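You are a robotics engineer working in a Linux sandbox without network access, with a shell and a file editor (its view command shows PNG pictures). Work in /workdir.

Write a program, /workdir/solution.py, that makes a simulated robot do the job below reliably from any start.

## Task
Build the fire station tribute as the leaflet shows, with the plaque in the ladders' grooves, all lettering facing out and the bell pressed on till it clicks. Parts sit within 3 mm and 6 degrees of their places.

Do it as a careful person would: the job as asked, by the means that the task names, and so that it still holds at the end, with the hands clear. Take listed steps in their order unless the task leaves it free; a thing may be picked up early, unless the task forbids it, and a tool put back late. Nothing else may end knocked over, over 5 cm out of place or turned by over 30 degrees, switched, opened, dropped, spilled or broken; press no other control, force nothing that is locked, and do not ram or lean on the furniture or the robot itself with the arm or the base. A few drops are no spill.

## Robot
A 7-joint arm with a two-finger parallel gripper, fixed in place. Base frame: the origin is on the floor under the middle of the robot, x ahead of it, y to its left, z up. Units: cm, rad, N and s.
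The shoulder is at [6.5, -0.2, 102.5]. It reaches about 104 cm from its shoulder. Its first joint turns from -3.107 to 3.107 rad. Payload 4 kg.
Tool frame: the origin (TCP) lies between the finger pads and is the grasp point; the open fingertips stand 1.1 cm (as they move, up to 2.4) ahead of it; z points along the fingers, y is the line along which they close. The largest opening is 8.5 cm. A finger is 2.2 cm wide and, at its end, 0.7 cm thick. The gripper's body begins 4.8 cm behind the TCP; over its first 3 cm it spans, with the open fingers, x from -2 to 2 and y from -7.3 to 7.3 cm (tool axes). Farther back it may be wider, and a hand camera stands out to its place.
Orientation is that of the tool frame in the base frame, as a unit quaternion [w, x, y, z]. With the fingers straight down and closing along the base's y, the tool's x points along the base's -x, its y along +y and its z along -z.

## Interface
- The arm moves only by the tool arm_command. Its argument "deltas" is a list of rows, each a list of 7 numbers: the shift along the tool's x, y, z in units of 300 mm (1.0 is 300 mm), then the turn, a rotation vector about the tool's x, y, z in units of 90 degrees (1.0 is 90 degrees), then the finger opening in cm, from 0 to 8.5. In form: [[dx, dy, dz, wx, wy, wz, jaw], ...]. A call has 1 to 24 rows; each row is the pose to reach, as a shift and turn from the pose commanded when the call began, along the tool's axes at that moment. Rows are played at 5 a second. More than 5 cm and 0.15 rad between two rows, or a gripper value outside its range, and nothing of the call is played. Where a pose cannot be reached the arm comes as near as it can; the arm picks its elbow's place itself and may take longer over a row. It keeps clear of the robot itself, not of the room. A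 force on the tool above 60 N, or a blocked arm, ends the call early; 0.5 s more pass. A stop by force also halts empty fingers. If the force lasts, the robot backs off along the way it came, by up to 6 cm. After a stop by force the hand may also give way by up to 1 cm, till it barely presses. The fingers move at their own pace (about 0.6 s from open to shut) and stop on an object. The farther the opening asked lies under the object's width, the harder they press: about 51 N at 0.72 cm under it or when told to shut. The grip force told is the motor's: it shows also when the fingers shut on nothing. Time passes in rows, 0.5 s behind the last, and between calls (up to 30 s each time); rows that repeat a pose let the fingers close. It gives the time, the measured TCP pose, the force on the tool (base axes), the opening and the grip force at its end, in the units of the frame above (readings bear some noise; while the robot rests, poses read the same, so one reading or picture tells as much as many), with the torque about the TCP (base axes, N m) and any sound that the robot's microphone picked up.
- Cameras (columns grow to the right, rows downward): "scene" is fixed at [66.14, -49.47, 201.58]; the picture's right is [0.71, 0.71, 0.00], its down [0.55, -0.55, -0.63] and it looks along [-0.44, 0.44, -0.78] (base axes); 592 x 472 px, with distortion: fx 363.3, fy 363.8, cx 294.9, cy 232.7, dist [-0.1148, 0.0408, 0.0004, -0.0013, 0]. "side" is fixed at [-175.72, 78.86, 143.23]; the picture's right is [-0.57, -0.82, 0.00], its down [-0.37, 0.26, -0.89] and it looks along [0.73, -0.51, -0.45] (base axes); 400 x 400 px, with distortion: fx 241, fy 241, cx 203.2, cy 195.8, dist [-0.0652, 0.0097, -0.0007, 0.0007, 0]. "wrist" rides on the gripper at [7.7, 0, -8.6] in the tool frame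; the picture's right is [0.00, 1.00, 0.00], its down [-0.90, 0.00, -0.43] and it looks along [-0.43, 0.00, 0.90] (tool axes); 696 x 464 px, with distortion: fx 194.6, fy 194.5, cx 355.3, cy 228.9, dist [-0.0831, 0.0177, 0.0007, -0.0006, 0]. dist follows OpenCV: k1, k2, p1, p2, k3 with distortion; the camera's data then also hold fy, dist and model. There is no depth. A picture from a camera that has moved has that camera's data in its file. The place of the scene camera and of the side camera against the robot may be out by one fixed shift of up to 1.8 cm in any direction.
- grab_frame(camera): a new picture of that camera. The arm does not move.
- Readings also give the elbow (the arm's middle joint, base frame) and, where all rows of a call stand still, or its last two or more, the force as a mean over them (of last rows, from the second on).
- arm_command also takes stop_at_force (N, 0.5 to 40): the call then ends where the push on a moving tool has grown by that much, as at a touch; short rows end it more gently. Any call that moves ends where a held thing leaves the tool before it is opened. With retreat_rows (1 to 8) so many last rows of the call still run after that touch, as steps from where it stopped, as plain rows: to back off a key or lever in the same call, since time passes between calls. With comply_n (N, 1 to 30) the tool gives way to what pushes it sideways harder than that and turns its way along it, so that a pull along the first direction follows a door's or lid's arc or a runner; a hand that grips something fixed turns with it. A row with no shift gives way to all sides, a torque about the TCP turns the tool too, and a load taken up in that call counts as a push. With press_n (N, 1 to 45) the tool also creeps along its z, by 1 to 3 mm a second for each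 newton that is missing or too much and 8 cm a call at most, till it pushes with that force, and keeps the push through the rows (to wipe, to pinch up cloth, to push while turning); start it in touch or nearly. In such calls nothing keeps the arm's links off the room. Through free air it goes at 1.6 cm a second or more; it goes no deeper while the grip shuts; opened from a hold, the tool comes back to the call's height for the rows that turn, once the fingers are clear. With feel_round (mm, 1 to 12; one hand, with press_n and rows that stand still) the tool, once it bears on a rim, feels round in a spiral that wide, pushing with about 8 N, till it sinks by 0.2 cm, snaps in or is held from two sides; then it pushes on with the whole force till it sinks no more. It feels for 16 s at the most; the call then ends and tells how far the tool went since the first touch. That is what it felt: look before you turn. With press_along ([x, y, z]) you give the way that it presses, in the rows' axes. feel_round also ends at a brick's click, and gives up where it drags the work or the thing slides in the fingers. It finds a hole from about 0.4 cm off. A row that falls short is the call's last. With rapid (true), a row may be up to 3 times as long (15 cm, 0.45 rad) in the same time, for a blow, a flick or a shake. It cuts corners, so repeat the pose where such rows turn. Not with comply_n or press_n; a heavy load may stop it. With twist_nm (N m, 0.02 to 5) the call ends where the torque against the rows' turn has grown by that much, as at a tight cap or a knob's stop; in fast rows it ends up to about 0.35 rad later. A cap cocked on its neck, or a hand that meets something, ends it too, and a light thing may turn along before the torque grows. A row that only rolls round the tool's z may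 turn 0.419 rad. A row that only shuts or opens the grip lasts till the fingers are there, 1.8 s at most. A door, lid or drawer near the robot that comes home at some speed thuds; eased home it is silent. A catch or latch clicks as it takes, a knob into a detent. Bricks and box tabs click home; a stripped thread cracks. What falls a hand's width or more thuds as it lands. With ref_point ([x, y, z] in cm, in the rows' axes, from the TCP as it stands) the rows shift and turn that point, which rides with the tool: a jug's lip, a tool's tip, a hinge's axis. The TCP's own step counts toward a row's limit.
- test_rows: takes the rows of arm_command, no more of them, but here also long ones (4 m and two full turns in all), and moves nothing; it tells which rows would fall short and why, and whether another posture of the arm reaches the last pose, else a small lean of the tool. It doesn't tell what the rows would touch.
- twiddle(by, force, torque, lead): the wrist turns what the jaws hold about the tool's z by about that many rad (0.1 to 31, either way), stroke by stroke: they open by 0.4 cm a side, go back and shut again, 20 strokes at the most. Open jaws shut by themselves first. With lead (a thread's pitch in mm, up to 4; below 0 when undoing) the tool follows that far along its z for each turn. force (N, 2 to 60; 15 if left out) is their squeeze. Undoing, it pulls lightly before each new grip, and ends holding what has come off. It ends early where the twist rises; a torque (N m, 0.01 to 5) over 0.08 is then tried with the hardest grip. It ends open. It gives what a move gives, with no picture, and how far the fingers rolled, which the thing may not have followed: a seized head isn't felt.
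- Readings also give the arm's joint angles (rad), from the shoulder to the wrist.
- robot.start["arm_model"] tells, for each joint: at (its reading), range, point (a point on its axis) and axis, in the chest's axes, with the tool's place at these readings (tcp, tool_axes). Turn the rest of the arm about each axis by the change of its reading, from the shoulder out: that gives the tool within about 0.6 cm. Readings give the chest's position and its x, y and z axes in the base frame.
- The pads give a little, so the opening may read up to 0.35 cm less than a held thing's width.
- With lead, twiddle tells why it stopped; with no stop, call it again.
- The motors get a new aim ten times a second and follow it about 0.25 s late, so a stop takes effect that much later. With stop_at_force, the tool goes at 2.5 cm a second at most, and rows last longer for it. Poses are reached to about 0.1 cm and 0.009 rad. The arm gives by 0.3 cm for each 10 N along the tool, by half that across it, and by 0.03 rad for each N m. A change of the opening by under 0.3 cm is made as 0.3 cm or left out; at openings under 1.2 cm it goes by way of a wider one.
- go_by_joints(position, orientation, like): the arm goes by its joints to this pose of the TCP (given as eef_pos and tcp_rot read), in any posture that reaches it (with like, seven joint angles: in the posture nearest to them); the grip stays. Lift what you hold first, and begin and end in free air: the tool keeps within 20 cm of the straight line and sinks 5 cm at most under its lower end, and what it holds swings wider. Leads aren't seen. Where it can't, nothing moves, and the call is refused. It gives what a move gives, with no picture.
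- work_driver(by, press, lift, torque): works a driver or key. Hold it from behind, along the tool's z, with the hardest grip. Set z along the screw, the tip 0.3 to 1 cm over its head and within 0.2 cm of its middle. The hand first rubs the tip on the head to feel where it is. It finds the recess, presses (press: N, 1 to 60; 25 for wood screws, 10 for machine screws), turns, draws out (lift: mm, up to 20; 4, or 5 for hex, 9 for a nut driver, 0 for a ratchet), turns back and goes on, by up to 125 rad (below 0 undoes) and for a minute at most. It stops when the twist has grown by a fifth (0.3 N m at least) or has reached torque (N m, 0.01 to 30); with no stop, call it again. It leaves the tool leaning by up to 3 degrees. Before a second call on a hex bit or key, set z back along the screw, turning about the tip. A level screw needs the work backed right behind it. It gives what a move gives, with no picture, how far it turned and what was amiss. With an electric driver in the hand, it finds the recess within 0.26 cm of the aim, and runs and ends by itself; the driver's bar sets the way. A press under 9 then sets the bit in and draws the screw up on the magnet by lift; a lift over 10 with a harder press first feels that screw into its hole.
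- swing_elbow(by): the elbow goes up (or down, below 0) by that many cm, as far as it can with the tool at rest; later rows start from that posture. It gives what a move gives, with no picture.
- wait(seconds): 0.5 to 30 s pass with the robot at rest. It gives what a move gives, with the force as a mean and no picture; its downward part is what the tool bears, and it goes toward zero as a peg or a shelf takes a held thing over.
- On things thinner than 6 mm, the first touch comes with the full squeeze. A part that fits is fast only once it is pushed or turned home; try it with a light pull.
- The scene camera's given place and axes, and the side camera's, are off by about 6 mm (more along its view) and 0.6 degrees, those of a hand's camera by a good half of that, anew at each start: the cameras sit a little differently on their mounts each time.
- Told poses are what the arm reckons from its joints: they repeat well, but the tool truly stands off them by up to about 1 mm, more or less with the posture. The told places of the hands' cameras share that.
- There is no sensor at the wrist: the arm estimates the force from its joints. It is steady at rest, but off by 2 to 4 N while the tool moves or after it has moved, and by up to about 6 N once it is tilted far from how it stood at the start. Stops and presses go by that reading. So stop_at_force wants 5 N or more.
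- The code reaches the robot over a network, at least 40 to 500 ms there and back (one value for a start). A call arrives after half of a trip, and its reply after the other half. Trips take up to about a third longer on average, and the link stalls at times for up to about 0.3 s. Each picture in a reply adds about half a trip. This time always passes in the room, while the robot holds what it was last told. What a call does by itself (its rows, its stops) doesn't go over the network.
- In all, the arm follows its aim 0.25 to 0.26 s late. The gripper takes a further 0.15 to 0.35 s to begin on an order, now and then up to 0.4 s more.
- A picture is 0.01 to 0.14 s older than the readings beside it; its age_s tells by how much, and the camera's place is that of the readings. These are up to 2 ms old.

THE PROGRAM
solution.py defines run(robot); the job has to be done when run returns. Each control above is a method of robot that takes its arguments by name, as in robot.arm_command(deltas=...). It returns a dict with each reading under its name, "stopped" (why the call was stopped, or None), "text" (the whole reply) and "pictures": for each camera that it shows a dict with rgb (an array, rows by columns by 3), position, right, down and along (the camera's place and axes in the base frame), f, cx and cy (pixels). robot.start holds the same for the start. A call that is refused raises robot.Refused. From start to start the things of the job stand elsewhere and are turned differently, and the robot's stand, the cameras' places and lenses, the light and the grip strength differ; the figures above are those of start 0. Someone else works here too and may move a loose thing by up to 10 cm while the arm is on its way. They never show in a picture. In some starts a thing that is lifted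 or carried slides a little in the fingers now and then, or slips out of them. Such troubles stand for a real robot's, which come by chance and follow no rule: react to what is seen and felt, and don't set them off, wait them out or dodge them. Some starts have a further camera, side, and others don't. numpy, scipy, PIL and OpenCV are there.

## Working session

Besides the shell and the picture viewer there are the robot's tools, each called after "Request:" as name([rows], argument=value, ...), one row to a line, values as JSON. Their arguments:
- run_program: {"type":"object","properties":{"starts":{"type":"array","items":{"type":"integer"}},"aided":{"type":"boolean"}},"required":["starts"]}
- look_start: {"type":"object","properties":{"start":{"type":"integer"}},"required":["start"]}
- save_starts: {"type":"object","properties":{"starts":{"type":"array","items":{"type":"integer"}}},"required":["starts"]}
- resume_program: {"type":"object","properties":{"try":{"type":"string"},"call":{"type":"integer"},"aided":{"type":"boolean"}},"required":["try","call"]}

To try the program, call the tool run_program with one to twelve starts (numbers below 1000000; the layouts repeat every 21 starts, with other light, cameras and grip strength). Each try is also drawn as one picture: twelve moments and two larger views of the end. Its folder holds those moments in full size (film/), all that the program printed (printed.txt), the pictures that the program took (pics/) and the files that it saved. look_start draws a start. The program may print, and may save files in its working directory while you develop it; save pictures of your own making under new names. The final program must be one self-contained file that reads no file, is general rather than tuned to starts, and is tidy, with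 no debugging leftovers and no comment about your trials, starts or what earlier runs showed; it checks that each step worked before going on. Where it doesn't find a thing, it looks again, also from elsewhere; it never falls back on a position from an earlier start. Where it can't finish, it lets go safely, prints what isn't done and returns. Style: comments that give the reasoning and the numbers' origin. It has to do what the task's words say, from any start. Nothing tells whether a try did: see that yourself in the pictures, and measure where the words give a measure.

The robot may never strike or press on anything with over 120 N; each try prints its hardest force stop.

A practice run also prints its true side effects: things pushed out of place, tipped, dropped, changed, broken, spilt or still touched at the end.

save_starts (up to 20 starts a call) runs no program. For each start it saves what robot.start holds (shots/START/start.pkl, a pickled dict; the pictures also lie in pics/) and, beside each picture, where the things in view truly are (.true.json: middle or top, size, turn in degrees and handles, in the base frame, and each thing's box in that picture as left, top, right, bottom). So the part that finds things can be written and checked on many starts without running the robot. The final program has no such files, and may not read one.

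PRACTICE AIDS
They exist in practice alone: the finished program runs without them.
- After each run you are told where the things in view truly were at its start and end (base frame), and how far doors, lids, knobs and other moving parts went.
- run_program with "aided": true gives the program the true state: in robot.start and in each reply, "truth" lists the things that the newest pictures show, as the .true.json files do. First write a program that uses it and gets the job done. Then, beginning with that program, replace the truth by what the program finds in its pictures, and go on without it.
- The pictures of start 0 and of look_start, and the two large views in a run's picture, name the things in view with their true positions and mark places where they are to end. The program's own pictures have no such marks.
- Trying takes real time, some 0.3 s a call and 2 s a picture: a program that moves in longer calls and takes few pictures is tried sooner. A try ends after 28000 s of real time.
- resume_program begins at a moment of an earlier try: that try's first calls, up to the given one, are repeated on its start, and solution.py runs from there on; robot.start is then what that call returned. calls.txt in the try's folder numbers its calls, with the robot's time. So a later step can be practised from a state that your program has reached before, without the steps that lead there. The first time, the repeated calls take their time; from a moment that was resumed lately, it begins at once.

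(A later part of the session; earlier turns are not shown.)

```bash
cd /workdir; ls; wc -l src/*.py; cat mk.sh; cat src/a_geom.py src/b_view.py
```

```text
ba.py
cal0.pkl
cal6.pkl
dev.py
ed.py
exp1.py
exp2.py
exp3.py
exp4.py
exp5.py
explib.py
goon.py
lg.sh
mk.sh
pics
q.py
rec.py
replay.py
runs
sab.py
shots
solution.py
src
src_021
start0
t1.py
t10.py
t11.py
t12.py
t13.py
t14.py
t2.py
t3.py
t4.py
t5.py
t6.py
t7.py
t8.py
t9.py
tab.py
truth.py
vis.py
why.py
  228 src/a_geom.py
  158 src/b_view.py
  155 src/c_parts.py
   51 src/d_hand.py
  176 src/e_arm.py
   91 src/f_base.py
  202 src/g_find.py
  251 src/h_bench.py
  278 src/i_plan.py
  372 src/j_work.py
 1962 total
#!/bin/bash
# ./mk.sh "rec.py sab.py" "extra python line"
cat src/*.py $1 > solution.py; [ -n "$2" ] && printf '\n%s\n' "$2" >> solution.py; python -c "import solution"
from functools import cached_property, lru_cache
from itertools import product

import cv2
import numpy as np
from scipy.spatial import ConvexHull
from scipy.spatial.transform import Rotation

# ---------------------------------------------------------------------------------------------
# Poses are 4 x 4 matrices.  Lengths are in cm, and angles in degrees unless they are called rad.
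# ---------------------------------------------------------------------------------------------

UP = np.array([0.0, 0.0, 1.0])
SAME = np.eye(4)


def shift(x=0.0, y=0.0, z=0.0):
    pose = np.eye(4)
    pose[:3, 3] = x, y, z
    return pose


def spin(rotvec):
    pose = np.eye(4)
    pose[:3, :3] = Rotation.from_rotvec(np.radians(rotvec)).as_matrix()
    return pose


def rot_x(angle):
    return spin([angle, 0, 0])


def rot_y(angle):
    return spin([0, angle, 0])


def rot_z(angle):
    return spin([0, 0, angle])


def inv(pose):
    return np.linalg.inv(pose)


def apply(pose, points):
    return np.asarray(points, float) @ pose[:3, :3].T + pose[:3, 3]


def step_pose(six):
    """The pose for a shift and a rotation vector."""
    return shift(*six[:3]) @ spin(six[3:])


def pose_step(pose):
    """The shift and rotation vector of a pose."""
    return np.r_[pose[:3, 3], np.degrees(Rotation.from_matrix(pose[:3, :3]).as_rotvec())]


def wrap(angle):
    return (angle + 180) % 360 - 180


def heading(vector):
    return np.degrees(np.arctan2(vector[1], vector[0]))


def norm(vectors):
    return np.linalg.norm(vectors, axis=-1)


def unit(vectors):
    return vectors / np.maximum(norm(vectors), 1e-12)[..., None]


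# ---------------------------------------------------------------------------------------------
# Shapes
# ---------------------------------------------------------------------------------------------

class Shape:
    """A solid as flat faces, with the edges that a camera may see and convex blocks round it.

    An edge row holds its two ends and the normals of the two faces that meet there.  A crease
    shows from every side; any other edge only where it lies on the outline.  A block is given
    by its corners.
    """

    def __init__(self, faces=(), edges=(), crease=(), blocks=()):
        self.faces = [np.asarray(face, float) for face in faces]
        self.edges = np.asarray(edges, float).reshape(-1, 4, 3)
        self.crease = np.asarray(crease, bool)
        self.blocks = list(blocks)

    def __add__(self, other):
        return Shape(self.faces + other.faces, np.r_[self.edges, other.edges],
                     np.r_[self.crease, other.crease], self.blocks + other.blocks)

    def at(self, pose):
        edges = self.edges @ pose[:3, :3].T
        edges[:, :2] += pose[:3, 3]
        return Shape([apply(pose, face) for face in self.faces], edges, self.crease,
                     [apply(pose, block) for block in self.blocks])

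    @cached_property
    def triangles(self):
        return np.array([t for face in self.faces for t in triangulate(face)]).reshape(-1, 3, 3)

    @cached_property
    def corners(self):
        return np.concatenate(self.blocks)

    @cached_property
    def planes(self):
        """The blocks' face planes in one table, and the row where each block begins."""
        tables = [np.unique(ConvexHull(block).equations.round(4), axis=0) for block in self.blocks]
        return np.concatenate(tables), np.cumsum([0] + [len(t) for t in tables[:-1]])

    def outside(self, points):
        """How far, at least, each point lies outside; below 0 inside."""
        planes, starts = self.planes
        heights = planes[:, :3] @ points.T + planes[:, 3:]
        return np.maximum.reduceat(heights, starts).min(0)

    @lru_cache(None)
    def skin(self, spacing):
        """Points all over the surface, edges and corners among them."""
        points = []
        for a, b, c in self.triangles:
            count = int(np.ceil(max(norm(b - a), norm(c - b), norm(a - c)) / spacing))
            i, j = np.triu_indices(count + 1)
            points.append(a + np.outer(i, b - a) / count + np.outer(count - j, c - a) / count)
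        points = np.concatenate(points)
        # Of those that share a cell, the one farthest from the middle is kept.
        points = points[np.argsort(-norm(points - self.corners.mean(0)))]
        return points[np.unique(np.round(points / spacing), axis=0, return_index=True)[1]]


def triangulate(face):
    """Cuts a flat polygon into triangles by clipping its ears."""
    normal = np.cross(face, np.roll(face, -1, 0)).sum(0) if len(face) > 4 else None
    corners, triangles = list(face), []
    while len(corners) > 3:
        for i in range(len(corners)):
            ear = np.array([corners[i - 2], corners[i - 1], corners[i]])
            if normal is None:
                break
            sides = np.roll(ear, -1, 0) - ear
            inside = np.cross(sides, np.array(corners)[:, None] - ear) @ normal > 1e-9
            if np.cross(sides[0], sides[1]) @ normal > 0 and not inside.all(1).any():
                break
        triangles.append(ear)
        del corners[i - 1]
    return triangles + [np.array(corners)]


def walls(outline):
    """The corners of an anticlockwise outline, the next corners and the outward normals."""
    a = np.c_[np.asarray(outline, float), np.zeros(len(outline))]
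    b = np.roll(a, -1, 0)
    return a, b, unit(np.cross(b - a, UP))


def prism(outline, low, high):
    a, b, out = walls(outline)
    lo, hi = low * UP, high * UP
    faces, edges = [a + hi, (a + lo)[::-1]], []
    for i in range(len(a)):
        faces.append([a[i] + lo, b[i] + lo, b[i] + hi, a[i] + hi])
        edges += [[a[i] + hi, b[i] + hi, out[i], UP], [a[i] + lo, b[i] + lo, out[i], -UP],
                  [a[i] + lo, a[i] + hi, out[i], out[i - 1]]]
    return Shape(faces, edges, [True] * len(edges), [np.r_[a + lo, a + hi]])


def rim(outline, height):
    """The upper edges of a pocket."""
    a, b, out = walls(outline)
    edges = [[a[i] + height * UP, b[i] + height * UP, -out[i], UP] for i in range(len(a))]
    return Shape([], edges, [True] * len(edges))


def rectangle(length, width, x=0.0, y=0.0):
    return np.array([[-1, -1], [1, -1], [1, 1], [-1, 1]]) * [length / 2, width / 2] + [x, y]


def polygon(radius, sides):
    angles = 2 * np.pi * np.arange(sides) / sides
    return radius * np.c_[np.cos(angles), np.sin(angles)]


def box(length, width, low, high, x=0.0, y=0.0):
    return prism(rectangle(length, width, x, y), low, high)


def lathe(profile, sides=16):
    """A turned solid from (radius, height) pairs, listed from the bottom up."""
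    profile = np.array([(0, profile[0][1]), *profile, (0, profile[-1][1])], float)
    rings = [np.c_[polygon(r, sides), np.full(sides, z)] for r, z in profile]
    between = unit(np.c_[polygon(1, sides) + np.roll(polygon(1, sides), -1, 0), np.zeros(sides)])
    normals = [unit(between * dz - UP * dr) for dr, dz in np.diff(profile, axis=0)]
    faces, edges, crease = [rings[1][::-1], rings[-2]], [], []
    for k in range(1, len(profile) - 1):
        # Where the profile bends by under 50 degrees, the shading hardly changes.
        sharp = normals[k - 1][0] @ normals[k][0] < np.cos(np.radians(50))
        for i in range(sides):
            j = (i + 1) % sides
            edges.append([rings[k][i], rings[k][j], normals[k - 1][i], normals[k][i]])
            crease.append(sharp)
            if k < len(profile) - 2:
                faces.append([rings[k][i], rings[k][j], rings[k + 1][j], rings[k + 1][i]])
                edges.append([rings[k][i], rings[k + 1][i], normals[k][i], normals[k][i - 1]])
                crease.append(False)
    blocks = [np.r_[low, high] for low, high in zip(rings, rings[1:]) if high[0, 2] > low[0, 2]]
    return Shape(faces, edges, crease, blocks)


def hidden(eye, points, triangles):
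    """Which points have one of the triangles between them and the eye."""
    if not len(triangles) or not len(points):
        return np.zeros(len(points), bool)
    rays = points - eye
    a, b, c = (triangles - eye).transpose(1, 0, 2)
    volume = np.einsum("ij,ij->i", a, np.cross(b, c))
    keep = np.abs(volume) > 1e-9
    a, b, c, volume = a[keep], b[keep], c[keep], volume[keep]
    # A ray is a blend of the three corner rays; it passes the triangle if no share is negative,
    # and ends behind it if they add up to more than one.  0.5 % spares a point its own faces.
    shares = [rays @ (np.cross(p, q).T / volume) for p, q in ((b, c), (c, a), (a, b))]
    through = (shares[0] >= 0) & (shares[1] >= 0) & (shares[2] >= 0)
    return (through & (sum(shares) > 1.005)).any(1)


# ---------------------------------------------------------------------------------------------
# Pictures, and fitting shapes to their edges
# ---------------------------------------------------------------------------------------------

# The hand camera in the tool frame, from the robot's description; calibration refines it.
MOUNT = np.eye(4)
MOUNT[:3] = np.c_[[0, 1, 0], unit(np.array([-0.9027, 0, -0.4303])),
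                  unit(np.array([-0.4303, 0, 0.9027])), [7.7, 0, -8.6]]
NOTHING = np.zeros((0, 3, 3))


class View:
    """One picture with its camera's pose and lens."""

    def __init__(self, picture):
        axes = np.c_[picture["right"], picture["down"], picture["along"]]
        self.told = shift(*picture["position"])
        self.told[:3, :3] = Rotation.from_matrix(axes).as_matrix()
        self.camera = self.told
        self.tool = self.told @ inv(MOUNT)
        self.focal = np.array([picture["f"], picture.get("fy", picture["f"])])
        self.centre = np.array([picture["cx"], picture["cy"]])
        self.dist = np.asarray(picture.get("dist", np.zeros(5)), float)
        self.rgb = np.asarray(picture["rgb"], np.float32)
        self.gap, self.fingers = None, NOTHING

    @property
    def eye(self):
        return self.camera[:3, 3]

    def project(self, points):
        local = (np.asarray(points, float) - self.eye) @ self.camera[:3, :3]
        depth = np.maximum(local[..., 2], 1e-3)
        x, y = (np.clip(local[..., i] / depth, -3, 3) for i in (0, 1))
        k1, k2, p1, p2, k3 = self.dist
        r2 = x * x + y * y
        gain = 1 + r2 * (k1 + r2 * (k2 + r2 * k3))
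        bent = np.stack([x * gain + 2 * p1 * x * y + p2 * (r2 + 2 * x * x),
                         y * gain + 2 * p2 * x * y + p1 * (r2 + 2 * y * y)], -1)
        return bent * self.focal + self.centre

    def rays(self, pixels):
        lens = np.array([[self.focal[0], 0, self.centre[0]], [0, self.focal[1], self.centre[1]],
                         [0, 0, 1]])
        flat = cv2.undistortPoints(np.array(pixels, float).reshape(-1, 1, 2), lens, self.dist)
        return np.c_[flat[:, 0], np.ones(len(flat))] @ self.camera[:3, :3].T

    def inside(self, pixels, margin=2):
        size = np.array(self.rgb.shape[1::-1])
        return ((pixels > margin) & (pixels < size - 1 - margin)).all(-1)

    def sample(self, pixels, image=None):
        """Values at a 2-D array of pixel places."""
        pixels = pixels.astype(np.float32)
        return cv2.remap(self.rgb if image is None else image, pixels[..., 0], pixels[..., 1],
                         cv2.INTER_CUBIC, borderMode=cv2.BORDER_REPLICATE)


def edge_points(view, shape, pose, blockers, spacing=2.0):
    """Points, some pixels apart, on the edges that the view shows: (points, directions)."""
    eye = apply(inv(pose), view.eye)
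    a, b, n1, n2 = shape.edges.transpose(1, 0, 2)
    sight = unit(eye - (a + b) / 2)
    front1, front2 = (sight * n1).sum(1) > 0, (sight * n2).sum(1) > 0
    shown = np.where(shape.crease, front1 | front2, front1 != front2)
    a, b = a[shown], b[shown]
    length = norm(view.project(apply(pose, a)) - view.project(apply(pose, b)))
    count = np.clip(np.round(length / spacing), 1, 60).astype(int)
    owner = np.repeat(np.arange(len(a)), count)
    share = (np.arange(len(owner)) - (np.cumsum(count) - count)[owner] + 0.5) / count[owner]
    points = a[owner] + (b - a)[owner] * share[:, None]
    world = apply(pose, points)
    seen = (view.inside(view.project(world), 6) & ~hidden(eye, points, shape.triangles)
            & ~hidden(view.eye, world, np.r_[blockers, view.fingers]))
    return points[seen], unit(b - a)[owner][seen]


PROFILE_STEP = 0.25


def edge_profiles(view, points, directions, reach):
    """The colour change across each edge point: (pixels, normals, offsets, strengths)."""
    pixels = view.project(points)
    along = unit(view.project(points + 0.01 * directions) - pixels)
    normals = along[:, ::-1] * [1, -1]
    offsets = np.arange(-reach - 0.75, reach + 0.76, PROFILE_STEP)
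    line = pixels[:, None] + offsets[None, :, None] * normals[:, None]
    colours = sum(view.sample(line + side * along[:, None]) for side in (-0.9, 0, 0.9)) / 3
    change = colours[:, 6:] - colours[:, :-6]
    return pixels, normals, offsets[3:-3], norm(change) / 1.5


def edge_peaks(offsets, strengths, width):
    """The strongest change near each point: (offset in pixels, weight)."""
    middle = strengths[:, 1:-1]
    peak = (middle >= strengths[:, :-2]) & (middle > strengths[:, 2:])
    score = middle * peak * np.exp(-0.5 * (offsets[1:-1] / width) ** 2)
    rows, best = np.arange(len(score)), score.argmax(1) + 1
    # The middle of the peak's upper half is steadier under grain than its top.
    height = strengths[rows, best]
    near = np.abs(offsets - offsets[best][:, None]) <= 1.0
    mass = np.maximum(strengths - 0.7 * height[:, None], 0) * near + 1e-9
    found = (mass * offsets).sum(1) / mass.sum(1)
    weight = height ** 2 / (height ** 2 + 12.0 ** 2) * (score.max(1) > 0)
    return found, weight


def adjust(sightings, poses_of, spread, widths, blockers=NOTHING):
    """Fits numbers x, each about 0 with the given spread, till shapes meet the pictures' edges.

    A sighting is a view and a shape; poses_of(x) gives the shape's pose for each.  Each round
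    looks for edges within one of the widths (pixels).  Returns x and the share of edges met.
    """
    views, spread = [view for view, _ in sightings], np.maximum(spread, 1e-4)
    x, met = np.zeros(len(spread)), 0.0
    for width in widths:
        found = {}
        for i, ((view, shape), pose) in enumerate(zip(sightings, poses_of(x))):
            points, directions = edge_points(view, shape, pose, blockers)
            if len(points):
                pixels, normals, offsets, strengths = edge_profiles(
                    view, apply(pose, points), directions @ pose[:3, :3].T, 2 * width + 1)
                offset, weight = edge_peaks(offsets, strengths, width)
                found[i] = points, pixels + normals * offset[:, None], normals, weight
        if not found:
            return x, 0.0

        def errors(x):
            poses = poses_of(x)
            return np.concatenate([((views[i].project(apply(poses[i], points)) - seen) * across)
                                   .sum(1) for i, (points, seen, across, _) in found.items()])

        weights = np.concatenate([entry[3] for entry in found.values()])
        error = errors(x)
        slopes = np.array([(errors(x + 1e-3 * e) - error) / 1e-3 for e in np.eye(len(x))]).T
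        step = np.zeros(len(x))
        for _ in range(8):
            # Cauchy weights shed wrong edges; a right one is good to about a pixel.
            trust = weights / (1 + ((error + slopes @ step) / (0.35 * width)) ** 2)
            step = -np.linalg.solve(slopes.T @ (slopes * trust[:, None]) + np.diag(spread ** -2),
                                    slopes.T @ (trust * error) + x / spread ** 2)
        x = x + step
        met = np.mean(weights * np.exp(-((error + slopes @ step) / 0.8) ** 2))
    return x, met


def fit(views, shape, pose, spread, widths=(3, 2, 1, 1), blockers=NOTHING, frame=None):
    """The pose refined by the views, and the share of edges met.

    The spread tells how far it may shift and turn in the frame: by default level, at the shape.
    """
    frame = shift(*pose[:3, 3]) if frame is None else frame
    local = inv(frame) @ pose
    x, met = adjust([(view, shape) for view in views],
                    lambda x: [frame @ step_pose(x) @ local] * len(views), spread, widths, blockers)
    return frame @ step_pose(x) @ local, met
```

```bash
cd /workdir; cat src/c_parts.py src/d_hand.py
```

```text
# ---------------------------------------------------------------------------------------------
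# The kit.  Sizes were measured by fitting these shapes to close pictures of the parts.  A part's
# origin is the middle of its underside; x runs along it, and its lettering faces -y.  The
# base's frame has its origin on the board under the base's middle, and -y is the front.
# ---------------------------------------------------------------------------------------------

TWO = [(-1.2, -1.7), (1.2, -1.7), (1.2, -1.0), (-0.4, -1.0), (-0.4, -0.75), (1.2, 0.12),
       (1.2, 1.2), (0.7, 1.7), (-0.7, 1.7), (-1.2, 1.2), (-1.2, 0.6), (-0.46, 0.6),
       (-0.46, 1.0), (0.48, 1.0), (0.48, 0.5), (-1.2, -0.33)]
FOUR = [(0.05, -1.7), (0.8, -1.7), (0.8, -1.0), (1.25, -1.0), (1.25, -0.3), (0.8, -0.3),
        (0.8, 1.7), (-0.15, 1.7), (-1.25, -0.3), (-1.25, -1.0), (0.05, -1.0)]
FOUR_EYE = [(-0.5, -0.3), (0.05, -0.3), (0.05, 0.8)]

PLATE = box(5, 0.5, 0, 3)
PLAQUE = box(6.1, 0.4, 0, 7.4)
BEAM = box(11.2, 1.8, 0, 1.4) + lathe([(0.25, 1.4), (0.25, 2.0)], 8)
BELL = lathe([(1.4, 0), (1.33, 0.25), (1.06, 0.6), (0.94, 1.0), (0.92, 1.5), (0.86, 2.0),
              (0.68, 2.3), (0.28, 2.62), (0.28, 2.75)])
BARREL = lathe([(1.3, 0), (1.3, 0.85), (0.87, 0.97), (0.87, 3.92), (1.22, 3.92), (1.22, 4.04),
                (0.87, 4.15), (0.69, 4.75), (0.25, 5.05), (0.25, 5.5)])
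NOZZLE = lathe([(0.3, 0.87), (0.3, 1.02), (0.45, 1.02), (0.45, 1.4), (0.13, 1.62)], 8)
NOZZLES = sum((NOZZLE.at(shift(z=2.82) @ rot_z(a) @ rot_x(90)) for a in (0, 120, 240)), Shape())
HYDRANT = BARREL + NOZZLES
CAPS = np.array([p for p in NOZZLES.skin(0.25) if norm(p[:2]) > 1.1])
# A ladder is a solid foot, two rails and seven rungs; the rail on its +x side has the groove.
GROOVED = [(0.4, -0.5), (1.1, -0.5), (1.1, -0.3), (0.76, -0.3), (0.76, 0.3), (1.1, 0.3),
           (1.1, 0.5), (0.4, 0.5)]
LADDER = sum((box(1.11, 0.3, z - 0.12, z + 0.12, x=-0.155) for z in np.arange(2.4, 8.5)),
             box(2.2, 1, 0, 1.4) + box(0.39, 1, 1.4, 9.6, x=-0.905) + prism(GROOVED, 1.4, 9.6))

TIER = 3.0                                      # the height of the base's upper face
BASE = prism(polygon(10, 6), 0, 1.2) + prism(polygon(8, 6), 1.2, TIER)
POCKETS = sum([rim(rectangle(5.145, 0.66, y=-7.57), 1.2).at(rot_z(a)) for a in (-60, 0, 60)]
              + [rim(rectangle(2.27, 1.08, x, 1.6), TIER) for x in (-3.9, 3.9)],
              rim(polygon(1.567, 6) + (-5.2, -1.8), TIER))
BOARD = box(76, 33, -0.9, 0)                    # the base stands 4 cm behind its middle


def holder(length, width, height):
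    """A wooden stand; its part stands on the board, in a slot that leaves 5 mm walls."""
    return box(length, width, 0, height) + rim(rectangle(length - 1, width - 1), height)


def turns(step):
    return [rot_z(angle) for angle in range(0, 360, step)]


class Grip:
    """Two opposite faces to hold a part by.

    In the grip's frame the fingers close along y.  The pads can bear on the patch (x from, x to,
    z from, z to).  The fingers are aimed at one of the (x, z) spots, best at the first, and their
    tips go past it by deepest at most.
    """

    def __init__(self, frame, width, patch, spots, cost=0.0, deepest=1.2):
        self.frame, self.width, self.cost, self.deepest = frame, width, cost, deepest
        x, z = np.meshgrid(np.linspace(*patch[:2], 15), np.linspace(*patch[2:], 31))
        self.patch = apply(self.frame, np.c_[x.ravel(), np.zeros(x.size), z.ravel()])
        self.area = (patch[1] - patch[0]) * (patch[3] - patch[2])
        self.aims = [self.frame @ shift(x, 0, z) for x, z in spots]


class Part:
    """One part: its look, its place in the tribute, and what is known of it now.

    home is its seated pose in the base's frame and depth how far it goes down into its seat.
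    twins are the turns that leave it the same, and rests the turns on which it lies firmly.
    Let go on the board with a lean of up to slant degrees, it falls upright by itself.
    """

    def __init__(self, name, shape, colour, home, depth, grips, twins=(SAME,), rests=(SAME,),
                 slant=0, stand=None, lettered=False):
        self.name, self.shape, self.colour, self.stand = name, shape, colour, stand
        self.home, self.depth, self.grips, self.slant = home, depth, grips, slant
        self.twins, self.rests, self.lettered = list(twins), list(rests), lettered
        low, high = shape.corners.min(0), shape.corners.max(0)
        self.middle, self.size = (low + high) / 2, high - low
        self.corners = box(*self.size[:2], low[2], high[2], *self.middle[:2]).corners
        self.core = 0.75 * shape.skin(0.5) + 0.25 * self.middle
        self.pose = self.stand_pose = None
        self.last = None                        # its pose before it went missing
        self.face = None                        # its lettering, as first seen
        self.fallen = False                     # whether it may be upside down unnoticed
        self.confirmed = False                  # whether it has been seen in its place
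        self.shunned = []                       # the tool poses of failed picks

    def lose(self):
        self.last, self.pose, self.confirmed = self.pose, None, False

    @property
    def centre(self):
        return apply(self.pose, self.middle)

    def turned(self, turn):
        """The turn, made about the part's middle."""
        return shift(*self.middle) @ turn @ shift(*-self.middle)

    def apart(self, a, b):
        """How far its corners lie apart in two poses, at most, twins counting as the same."""
        corners = apply(inv(a) @ b, self.corners)
        return min(norm(apply(twin, self.corners) - corners).max() for twin in self.twins)


PLATE_STAND, LADDER_STAND = holder(6.17, 1.67, 0.65), holder(3.33, 2.15, 1.2)
PLAQUE_STAND = holder(7.3, 1.52, 1.35)


def kit():
    """The parts in the order of the leaflet's steps, with the places that it shows.

    The last spots and grips of a part are only needed after a fall.
    """
    across, flatwise, flat = rot_z(90), shift(z=0.7) @ rot_x(90), [rot_x(90), rot_x(-90)]
    # The upper tier is 4 mm behind a plate's slot, so the pads hold it by their very edges.
    by_ends = Grip(across, 5, (-0.25, 0.25, 0, 3),
                   [(0, 2.3), (-0.85, 2.3), (0.85, 2.3), (0, 1.5), (0, 0.7)])
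    plates = [Part(f"{colour} name plate", PLATE, colour, rot_z(side) @ shift(0, -7.57, 0.5), 0.7,
                   [by_ends, Grip(SAME, 0.5, (-2.5, 2.5, 0, 3), [(0, 2.6)], 1.5)],
                   rests=[SAME, *flat], stand=PLATE_STAND, lettered=True)
              for colour, side in (("black", -60), ("gold", 0), ("white", 60))]
    by_faces = Grip(flatwise, 1.4, (-1.1, 1.1, -1.6, 1.6), [(0, 0)], 0.5)
    sides = [SAME, *flat, rot_y(90), rot_y(-90), rot_x(180)]
    two = Part("digit 2", prism(TWO, 0, 1.4), "gold", shift(-1.61, -4.2, 2.6), 0.4,
               [Grip(SAME, 3.4, (-0.7, 0.7, 0, 1.4), [(0, 1.05), (0, 0.35)]),
                Grip(across, 2.4, (-1.35, 0.85, 0, 1.4), [(-0.25, 1.05), (-0.25, 0.35)], 0.5),
                by_faces], rests=sides, slant=45)
    four = Part("digit 4", prism(FOUR, 0, 1.4) + rim(FOUR_EYE, 1.4), "gold",
                shift(1.63, -4.2, 2.6), 0.4,
                [Grip(SAME, 3.4, (0.05, 0.8, 0, 1.4), [(0.42, 1.05), (0.42, 0.35)]),
                 Grip(across, 2.5, (-1, -0.3, 0, 1.4), [(-0.65, 1.05), (-0.65, 0.35)], 0.5),
                 by_faces], rests=sides, slant=45)
    hydrant = Part("hydrant", HYDRANT, "gold", shift(-5.2, -1.8, 2.4), 0.6,
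                   [Grip(rot_z(turn), 2.44, (-0.3, 0.3, 3.8, 4.1), [(0, 3.95)], deepest=0.5)
                    for turn in range(0, 180, 15)], turns(120), slant=12)
    ladders = [Part(f"{side} ladder", LADDER, "any", shift(x, 1.6, 1.6) @ rot_z(turn), 1.4,
                    [Grip(SAME, 1, (-1.1, 1.1, 0, 9.6), [(0, 8.8), (0, 7.2), (0, 5.8), (0, 0.8)]),
                     Grip(across, 2.2, (-0.5, 0.5, 0, 9.6),
                          [(0, 8.8), (0, 7.2), (0, 5.8), (0, 0.8)], 0.4)],
                    rests=[SAME, *flat], stand=LADDER_STAND)
               for side, x, turn in (("left", -3.9, 0), ("right", 3.9, 180))]
    plaque = Part("plaque", PLAQUE, "black", shift(0, 1.6, TIER), 8.2,
                  [Grip(SAME, 0.4, (-3, 3, 0, 7.4), [(0, 6.4), (0, 5), (0, 3.8)]),
                   Grip(across, 6.1, (-0.2, 0.2, 0, 7.4), [(0, 6.4), (0, 5), (0, 2.4), (0, 1)], 1)],
                  rests=flat, stand=PLAQUE_STAND, lettered=True)
    beam = Part("beam", BEAM, "red", shift(0, 1.6, 10.6), 0.6,
                [Grip(SAME, 1.8, (-5.6, 5.6, 0, 1.4), [(0, 1), (-2.2, 1), (2.2, 1)]),
                 Grip(flatwise, 1.4, (-5.6, 5.6, -0.9, 0.9), [(-2.2, 0), (2.2, 0)], 0.5)],
                turns(180), [SAME, *flat], slant=45)
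    bell = Part("bell", BELL, "gold", shift(0, 1.6, 12.0), 0.6,
                [Grip(rot_z(turn), 1.86, (-0.3, 0.3, 1, 1.8), [(0, 1.4)], deepest=0.5)
                 for turn in range(0, 180, 15)], turns(15), slant=30)
    return [*plates, two, four, hydrant, *ladders, plaque, beam, bell]


# ---------------------------------------------------------------------------------------------
# The gripper, in the tool frame: from its description and its outline in the hand camera
# ---------------------------------------------------------------------------------------------

OPEN = 8.5


def tip_ahead(gap):
    """The fingers swing on 5.75 cm links, so their tips come forward as they close."""
    return np.sqrt(5.75 ** 2 - (gap / 2 - 0.57) ** 2) - 3.3


def slab(outline, half):
    """A convex (y, z) outline, drawn out along x."""
    outline = np.array(outline, float)
    return prism(outline[ConvexHull(outline).vertices], -half, half).at(rot_z(90) @ rot_x(90))


@lru_cache(None)
def pads(gap):
    y, tip = gap / 2, tip_ahead(gap)
    pad = slab([(y, tip), (y + 0.7, tip), (y + 0.7, tip - 3.75), (y, tip - 3.75)], 1.1)
    return pad + pad.at(rot_z(180))


@lru_cache(None)
def links(gap):
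    y, tip = gap / 2, tip_ahead(gap)
    finger = (slab([(y + 0.7, tip - 1.5), (y + 1.3, tip - 2), (y + 3.15, tip - 4.9),
                    (y + 2.9, tip - 5.6), (y + 0.2, tip - 4.9), (y + 0.2, tip - 3.8)], 1.35)
              + slab([(y + 0.2, tip - 4.2), (y + 1.3, tip - 4.2), (1.9, -8), (0.7, -8)], 1.95)
              + slab([(y + 2, tip - 5), (y + 3.15, tip - 5), (6.9, -8.5), (3, -8.5)], 1.35))
    return finger + finger.at(rot_z(180)) + box(4, 4.4, -8, -4.8) + box(7.5, 5, -8.5, -7.8)


# What lies behind the fingers: the wrist, and a generous box round the camera and its bracket.
WRIST = lathe([(5, -34), (5, -8.5)], 10) + box(9, 11, -14, -7.3, x=6)


@lru_cache(None)
def hand_points(gap, then=None):
    """Points on the hand, and for each how far a thing could reach in between it and the next.

    With a second opening, they cover all that the fingers pass on their way to it.
    """
    gaps = np.linspace(gap, then, 2 + int(abs(then - gap) / 1.5)) if then is not None else [gap]
    skins = [WRIST.skin(1.5), np.concatenate([links(g).skin(0.6) for g in gaps]),
             np.concatenate([pads(g).skin(0.25) for g in gaps])]
    return np.concatenate(skins), np.repeat([0.7, 0.25, 0], [len(skin) for skin in skins])
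```

```bash
cd /workdir; cat src/e_arm.py src/f_base.py
```

```text
# ---------------------------------------------------------------------------------------------
# The arm
# ---------------------------------------------------------------------------------------------

SHOULDER = np.array([6.0, 0.0, 102.5])
UPPER_ARM, FOREARM, HAND = 42.2, 31.5, 31.0     # from the joint places in the arm's model
HALF_STEP = np.array([0.07] * 3 + [0.33] * 3)    # poses are reached to 0.1 cm and 0.009 rad
DOWN = rot_x(180)                               # fingers down, camera on the +x side


def upright(x, y, z, yaw):
    return shift(x, y, z) @ rot_z(yaw) @ DOWN


def bearing(pose):
    """The direction in which the wrist lies from the shoulder."""
    return heading(apply(pose, [0, 0, -HAND]) - SHOULDER)


def unfold(pose):
    """A tool pose as (x, y, z, lean about x, lean about y, roll).

    The roll is counted from the arm's own direction, as the last joint counts it, so a straight
    line between two such rows never passes that joint's stop.
    """
    axis = np.cross(-UP, pose[:3, 2])
    lean = unit(axis) * np.degrees(np.arctan2(norm(axis), -pose[2, 2]))
    roll = wrap(heading((spin(-lean) @ pose)[:3, 0]) - bearing(pose))
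    return np.r_[pose[:3, 3], lean[:2], roll]


def fold(row):
    pose = shift(*row[:3]) @ spin([row[3], row[4], 0])
    return pose @ rot_z(row[5] + bearing(pose @ DOWN)) @ DOWN


def within_reach(pose, spare=1.0):
    """Whether the arm, with its elbow up, can take this pose with its joints off their stops.

    Plans keep something spare, so that the corrections made on the spot stay within reach.
    """
    wrist = apply(pose, [0, 0, -HAND]) - SHOULDER
    span = norm(wrist)
    if not 27 + spare < span < UPPER_ARM + FOREARM - 0.1 - 0.35 * spare:
        return False
    dip = np.arccos((span ** 2 + FOREARM ** 2 - UPPER_ARM ** 2) / (2 * span * FOREARM))
    along = wrist / span
    forearm = (np.cos(dip) * along - np.sin(dip) * unit(UP - along * along[2])) @ pose[:3, :3]
    # The sixth joint stops at 117 degrees and the seventh at 175.
    bend = np.degrees(np.arccos(forearm[2]))
    roll, last = unfold(pose)[5], heading(forearm)
    if bend > 115 - 3 * spare:
        return False
    # Pointing outwards, the hand bends through the forearm's line and the wrist needn't wind.
    outwards = abs(wrap(heading(pose[:3, 2]) - heading(wrist))) < 60 - 15 * min(spare, 1)
    if outwards and abs(roll) < 90 - 15 * spare:
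        return True
    return (bend > 15 + 5 * spare and abs(last - roll) < 110 - 10 * spare
            and max(abs(roll), abs(last)) < 170 - 8 * spare)


def drawn_in(pose):
    """The nearest pose within reach, found by moving in or out and by leaning less; or None."""
    row, inward = unfold(pose), unit(SHOULDER[:2] - pose[:2, 3])
    changes = sorted(product(np.arange(-12, 30, 0.75), (1, 0.7, 0.4, 0)),
                     key=lambda change: abs(change[0]) + 8 * (1 - change[1]))
    options = (fold(np.r_[row[:2] + pull * inward, row[2], share * row[3:5], row[5]])
               for pull, share in changes)
    return next(filter(within_reach, options), None)


def distance(a, b):
    """How far two poses are apart: (cm, degrees)."""
    step = pose_step(inv(a) @ b)
    return norm(step[:3]), norm(step[3:])


def between(a, b, stride=4.0, turn=7.0):
    """Poses from behind a up to b, with no step over the stride or the turn."""
    first, last = unfold(a), unfold(b)
    count = max(1, int(np.ceil(distance(a, b)[0] / stride)))
    while True:
        poses = [fold(first + (last - first) * k / count) for k in range(count + 1)]
        widest = max(distance(p, q)[1] for p, q in zip(poses, poses[1:]))
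        if widest <= turn:
            return poses[1:]
        count = max(count + 1, int(count * widest / turn))


class Dropped(Exception):
    """The part has left the fingers."""


class Arm:
    """The robot's calls, in absolute poses.  span is the opening on a held part, else None."""

    def __init__(self, robot):
        self.robot = robot
        self.jaw, self.span, self.clicks = OPEN, None, 0
        self.fix = np.eye(4)
        self.note(robot.start)
        self.aim = self.pose

    def note(self, reply):
        w, x, y, z = reply["tcp_rot"]
        self.pose = self.fix @ shift(*reply["eef_pos"]) @ spin(
            Rotation.from_quat([x, y, z, w]).as_rotvec(degrees=True))
        self.gap = reply["finger_gap"]
        self.force = np.array(reply["force"], float)
        self.joints = np.degrees(reply["joint angles"])
        self.stopped = reply.get("stopped")
        self.clicks += any(word in str(reply.get("heard")) for word in ("snap", "click"))

    def picture(self):
        """A hand picture.  Its camera pose is finer than the readings, which are tied to it."""
        view = View(self.robot.grab_frame(camera="wrist")["pictures"]["wrist"])
        change = view.tool @ inv(self.pose)
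        self.fix, self.pose, self.aim = change @ self.fix, view.tool, change @ self.aim
        view.gap = round(min(max(self.gap, 0), OPEN), 1)
        view.fingers = apply(view.tool, (pads(view.gap) + links(view.gap)).triangles)
        return view

    def play(self, poses, loaded=False, **options):
        """One call.  Rows count from the pose last commanded, which the robot doesn't tell."""
        back = inv(self.aim)
        rows = [[*(pose_step(back @ pose) / ([30] * 3 + [90] * 3)), self.jaw] for pose in poses]
        self.note(self.robot.arm_command(deltas=np.array(rows).tolist(), **options))
        self.aim = poses[-1]
        error = pose_step(inv(self.aim) @ self.pose)
        short = not loaded and (norm(error[:3]) > 1 or norm(error[3:]) > 4)
        if self.stopped or short or "press_n" in options:
            self.aim = self.pose
        elif not loaded:
            # A free tool ends within half a motor step of the command; any more is our error.
            self.aim = self.aim @ step_pose(error - np.clip(error, -HALF_STEP, HALF_STEP))
        if self.span is not None and (self.gap < max(0.5 * self.span, self.span - 0.7)
                                      or "left the tool" in str(self.stopped)):
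            self.span = None
            raise Dropped
        return not self.stopped and not short

    def move(self, *goals, stride=4.0, **options):
        """Goes through the poses; False if one is None, or the arm was stopped or fell short."""
        if any(goal is None for goal in goals):
            return False
        poses = []
        for goal in goals:
            # The arm follows a row late; a repeated row keeps it from cutting the corner.
            poses += between(poses[-1] if poses else self.aim, goal, stride) + [goal]
        calls = np.array_split(poses + [goals[-1]], 1 + len(poses) // 22)
        return all(self.play([*call, call[-1]], **options) for call in calls)

    def square_up(self, height):
        """Takes the plain posture, elbow up and wrist unwound, that within_reach is made for."""
        self.move(shift(z=max(0, height - self.aim[2, 3])) @ self.aim)
        facing = bearing(self.pose)
        for radius, turn, rise in product((45, 38, 52), (0, 25, -25), (0, 8)):
            spot = apply(rot_z(facing + turn), [radius, 0, 0]) + SHOULDER
            goal = upright(*spot[:2], height + rise, facing + turn)
            try:
                self.note(self.robot.go_by_joints(
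                    position=goal[:3, 3].tolist(),
                    orientation=np.roll(Rotation.from_matrix(goal[:3, :3]).as_quat(), 1).tolist(),
                    like=np.radians([facing + turn, 15, 0, 85, 0, 80, 0]).tolist()))
            except self.robot.Refused:
                continue
            self.aim = self.pose
            if np.abs(self.joints[[2, 4]]).max() < 45:
                return True
        return False

    def grip(self, jaw):
        self.jaw = float(np.clip(jaw, 0, OPEN))
        self.play([self.aim] * 3)


# ---------------------------------------------------------------------------------------------
# Finding the base, and calibrating the hand camera on it
# ---------------------------------------------------------------------------------------------

def spot_base(view):
    """A red hexagon on blue, ranged by its known size: (score, pose up to sixths of a turn)."""
    red, green, blue = cv2.GaussianBlur(view.rgb, (0, 0), 0.7).transpose(2, 0, 1)
    mask = (red > 1.7 * np.maximum(green, blue)) & (red > 40)
    best = 0.0, None
    for contour in cv2.findContours(mask.astype(np.uint8), cv2.RETR_EXTERNAL,
                                    cv2.CHAIN_APPROX_NONE)[0]:
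        rays = view.rays(contour[:, 0])
        if cv2.contourArea(contour) < 120 or rays[:, 2].max() > -0.1:
            continue
        outline = cv2.convexHull((rays[:, :2] / -rays[:, 2:]).astype(np.float32))
        sums = cv2.moments(outline)
        middle = np.array([sums["m10"], sums["m01"]]) / sums["m00"]
        # The hexagon covers 260 square cm, and its outline lies about 1 cm over the board.
        drop = np.sqrt(265 / sums["m00"])
        spokes = (rays[:, :2] / -rays[:, 2:] - middle) * drop
        sixth = (norm(spokes) ** 8 * np.exp(6j * np.arctan2(spokes[:, 1], spokes[:, 0]))).sum()
        pose = (shift(*view.eye + np.r_[middle * drop, -drop - 1])
                @ rot_z(np.degrees(np.angle(sixth)) / 6))
        ring = view.project(apply(pose, np.c_[polygon(13, 36), np.zeros(36)]))
        colours = view.sample(ring[None])[0]
        on_blue = np.mean((colours[:, 2] > 1.1 * colours[:, 0]) & view.inside(ring))
        score = on_blue * min(1, 11 / norm(spokes).max()) ** 3
        if norm(pose[:3, 3] - SHOULDER) < 100 and pose[2, 3] > 50 and score > best[0]:
            best = score, pose
    return best


def look_pose(point, height, roll=0, lean=0):
    """A tool pose at that height over the point, with the camera above the point."""
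    yaw = heading(point - SHOULDER) + roll
    return drawn_in(shift(*point) @ rot_z(yaw) @ shift(-6, 0, height) @ rot_y(lean) @ DOWN)


def find_base(arm, spots, level):
    """The base's rough pose, or None; the hand looks at the spots, and round them, from that level."""
    spots = spots + [apply(rot_z(bearing(arm.pose) + turn), [55, 0, level - 35])
                     for turn in (0, 35, -35, 70, -70)]
    for spot in spots:
        for _ in range(3):
            arm.move(look_pose(spot, max(level - spot[2], 24)))
            view = arm.picture()
            score, pose = spot_base(view)
            if score < 0.3:
                break
            spot = pose[:3, 3]
            pose, met = fit([view], BASE, pose, [1, 1, 2, 0, 0, 8], (8, 5, 3, 2, 1))
            # The outline repeats every 60 degrees; the pockets tell which side is the front.
            sides = sorted((fit([view], POCKETS, pose @ rot_z(turn), [0.1] * 3 + [0, 0, 0.5],
                                (1.5, 1), apply(pose, BASE.triangles))[1], turn)
                           for turn in range(0, 360, 60))
            if met > 0.3 and sides[-1][0] > 1.2 * sides[-2][0]:
                return pose @ rot_z(sides[-1][1])
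            spot = spot + np.random.default_rng(len(spots)).uniform(-4, 4, 3) * [1, 1, 0]
    return None


def calibration_views(arm, base):
    """Pictures of the base from all round: turning tells the camera's mounting from the base's
    place, and leaning and the fingers' outline tell its height."""
    views, outward = [], heading(base[:3, 3] - SHOULDER)
    for roll, lean, height, jaw in ((0, 0, 15, 8.5), (-140, 0, 9, 8.5), (-70, 20, 9, 3.0),
                                    (0, -25, 9, 3.0), (70, 20, 9, 0.0), (140, 0, 9, 8.5)):
        arm.jaw = jaw
        level = shift(*base[:3, 3] + height * UP) @ rot_z(outward + roll) @ shift(-1.5)
        options = [level @ rot_y(share * lean) @ DOWN for share in (1, 0.6, 0.3)]
        arm.move(next(filter(within_reach, options), drawn_in(level @ DOWN)))
        views.append(arm.picture())
    return views


def calibrate(views, base):
    """The camera's offset from its told pose, the base's pose, and the share of edges met."""
    def poses_of(x):
        offset = inv(step_pose(x[:6]))
        moves = [view.told @ offset @ inv(view.told) for view in views]
        return ([move @ base @ step_pose(x[6:]) for move in moves]
                + [move @ view.tool for move, view in zip(moves, views)])

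    sightings = ([(view, BASE + POCKETS) for view in views]
                 + [(view, pads(view.gap)) for view in views])
    # The description allows the camera about 4 mm and 0.4 degrees; the board lies level.
    x, met = adjust(sightings, poses_of, [0.4] * 6 + [1, 1, 2, 0.02, 0.02, 3],
                    (12, 8, 5, 3, 2, 1, 1))
    return step_pose(x[:6]), base @ step_pose(x[6:]), met
```

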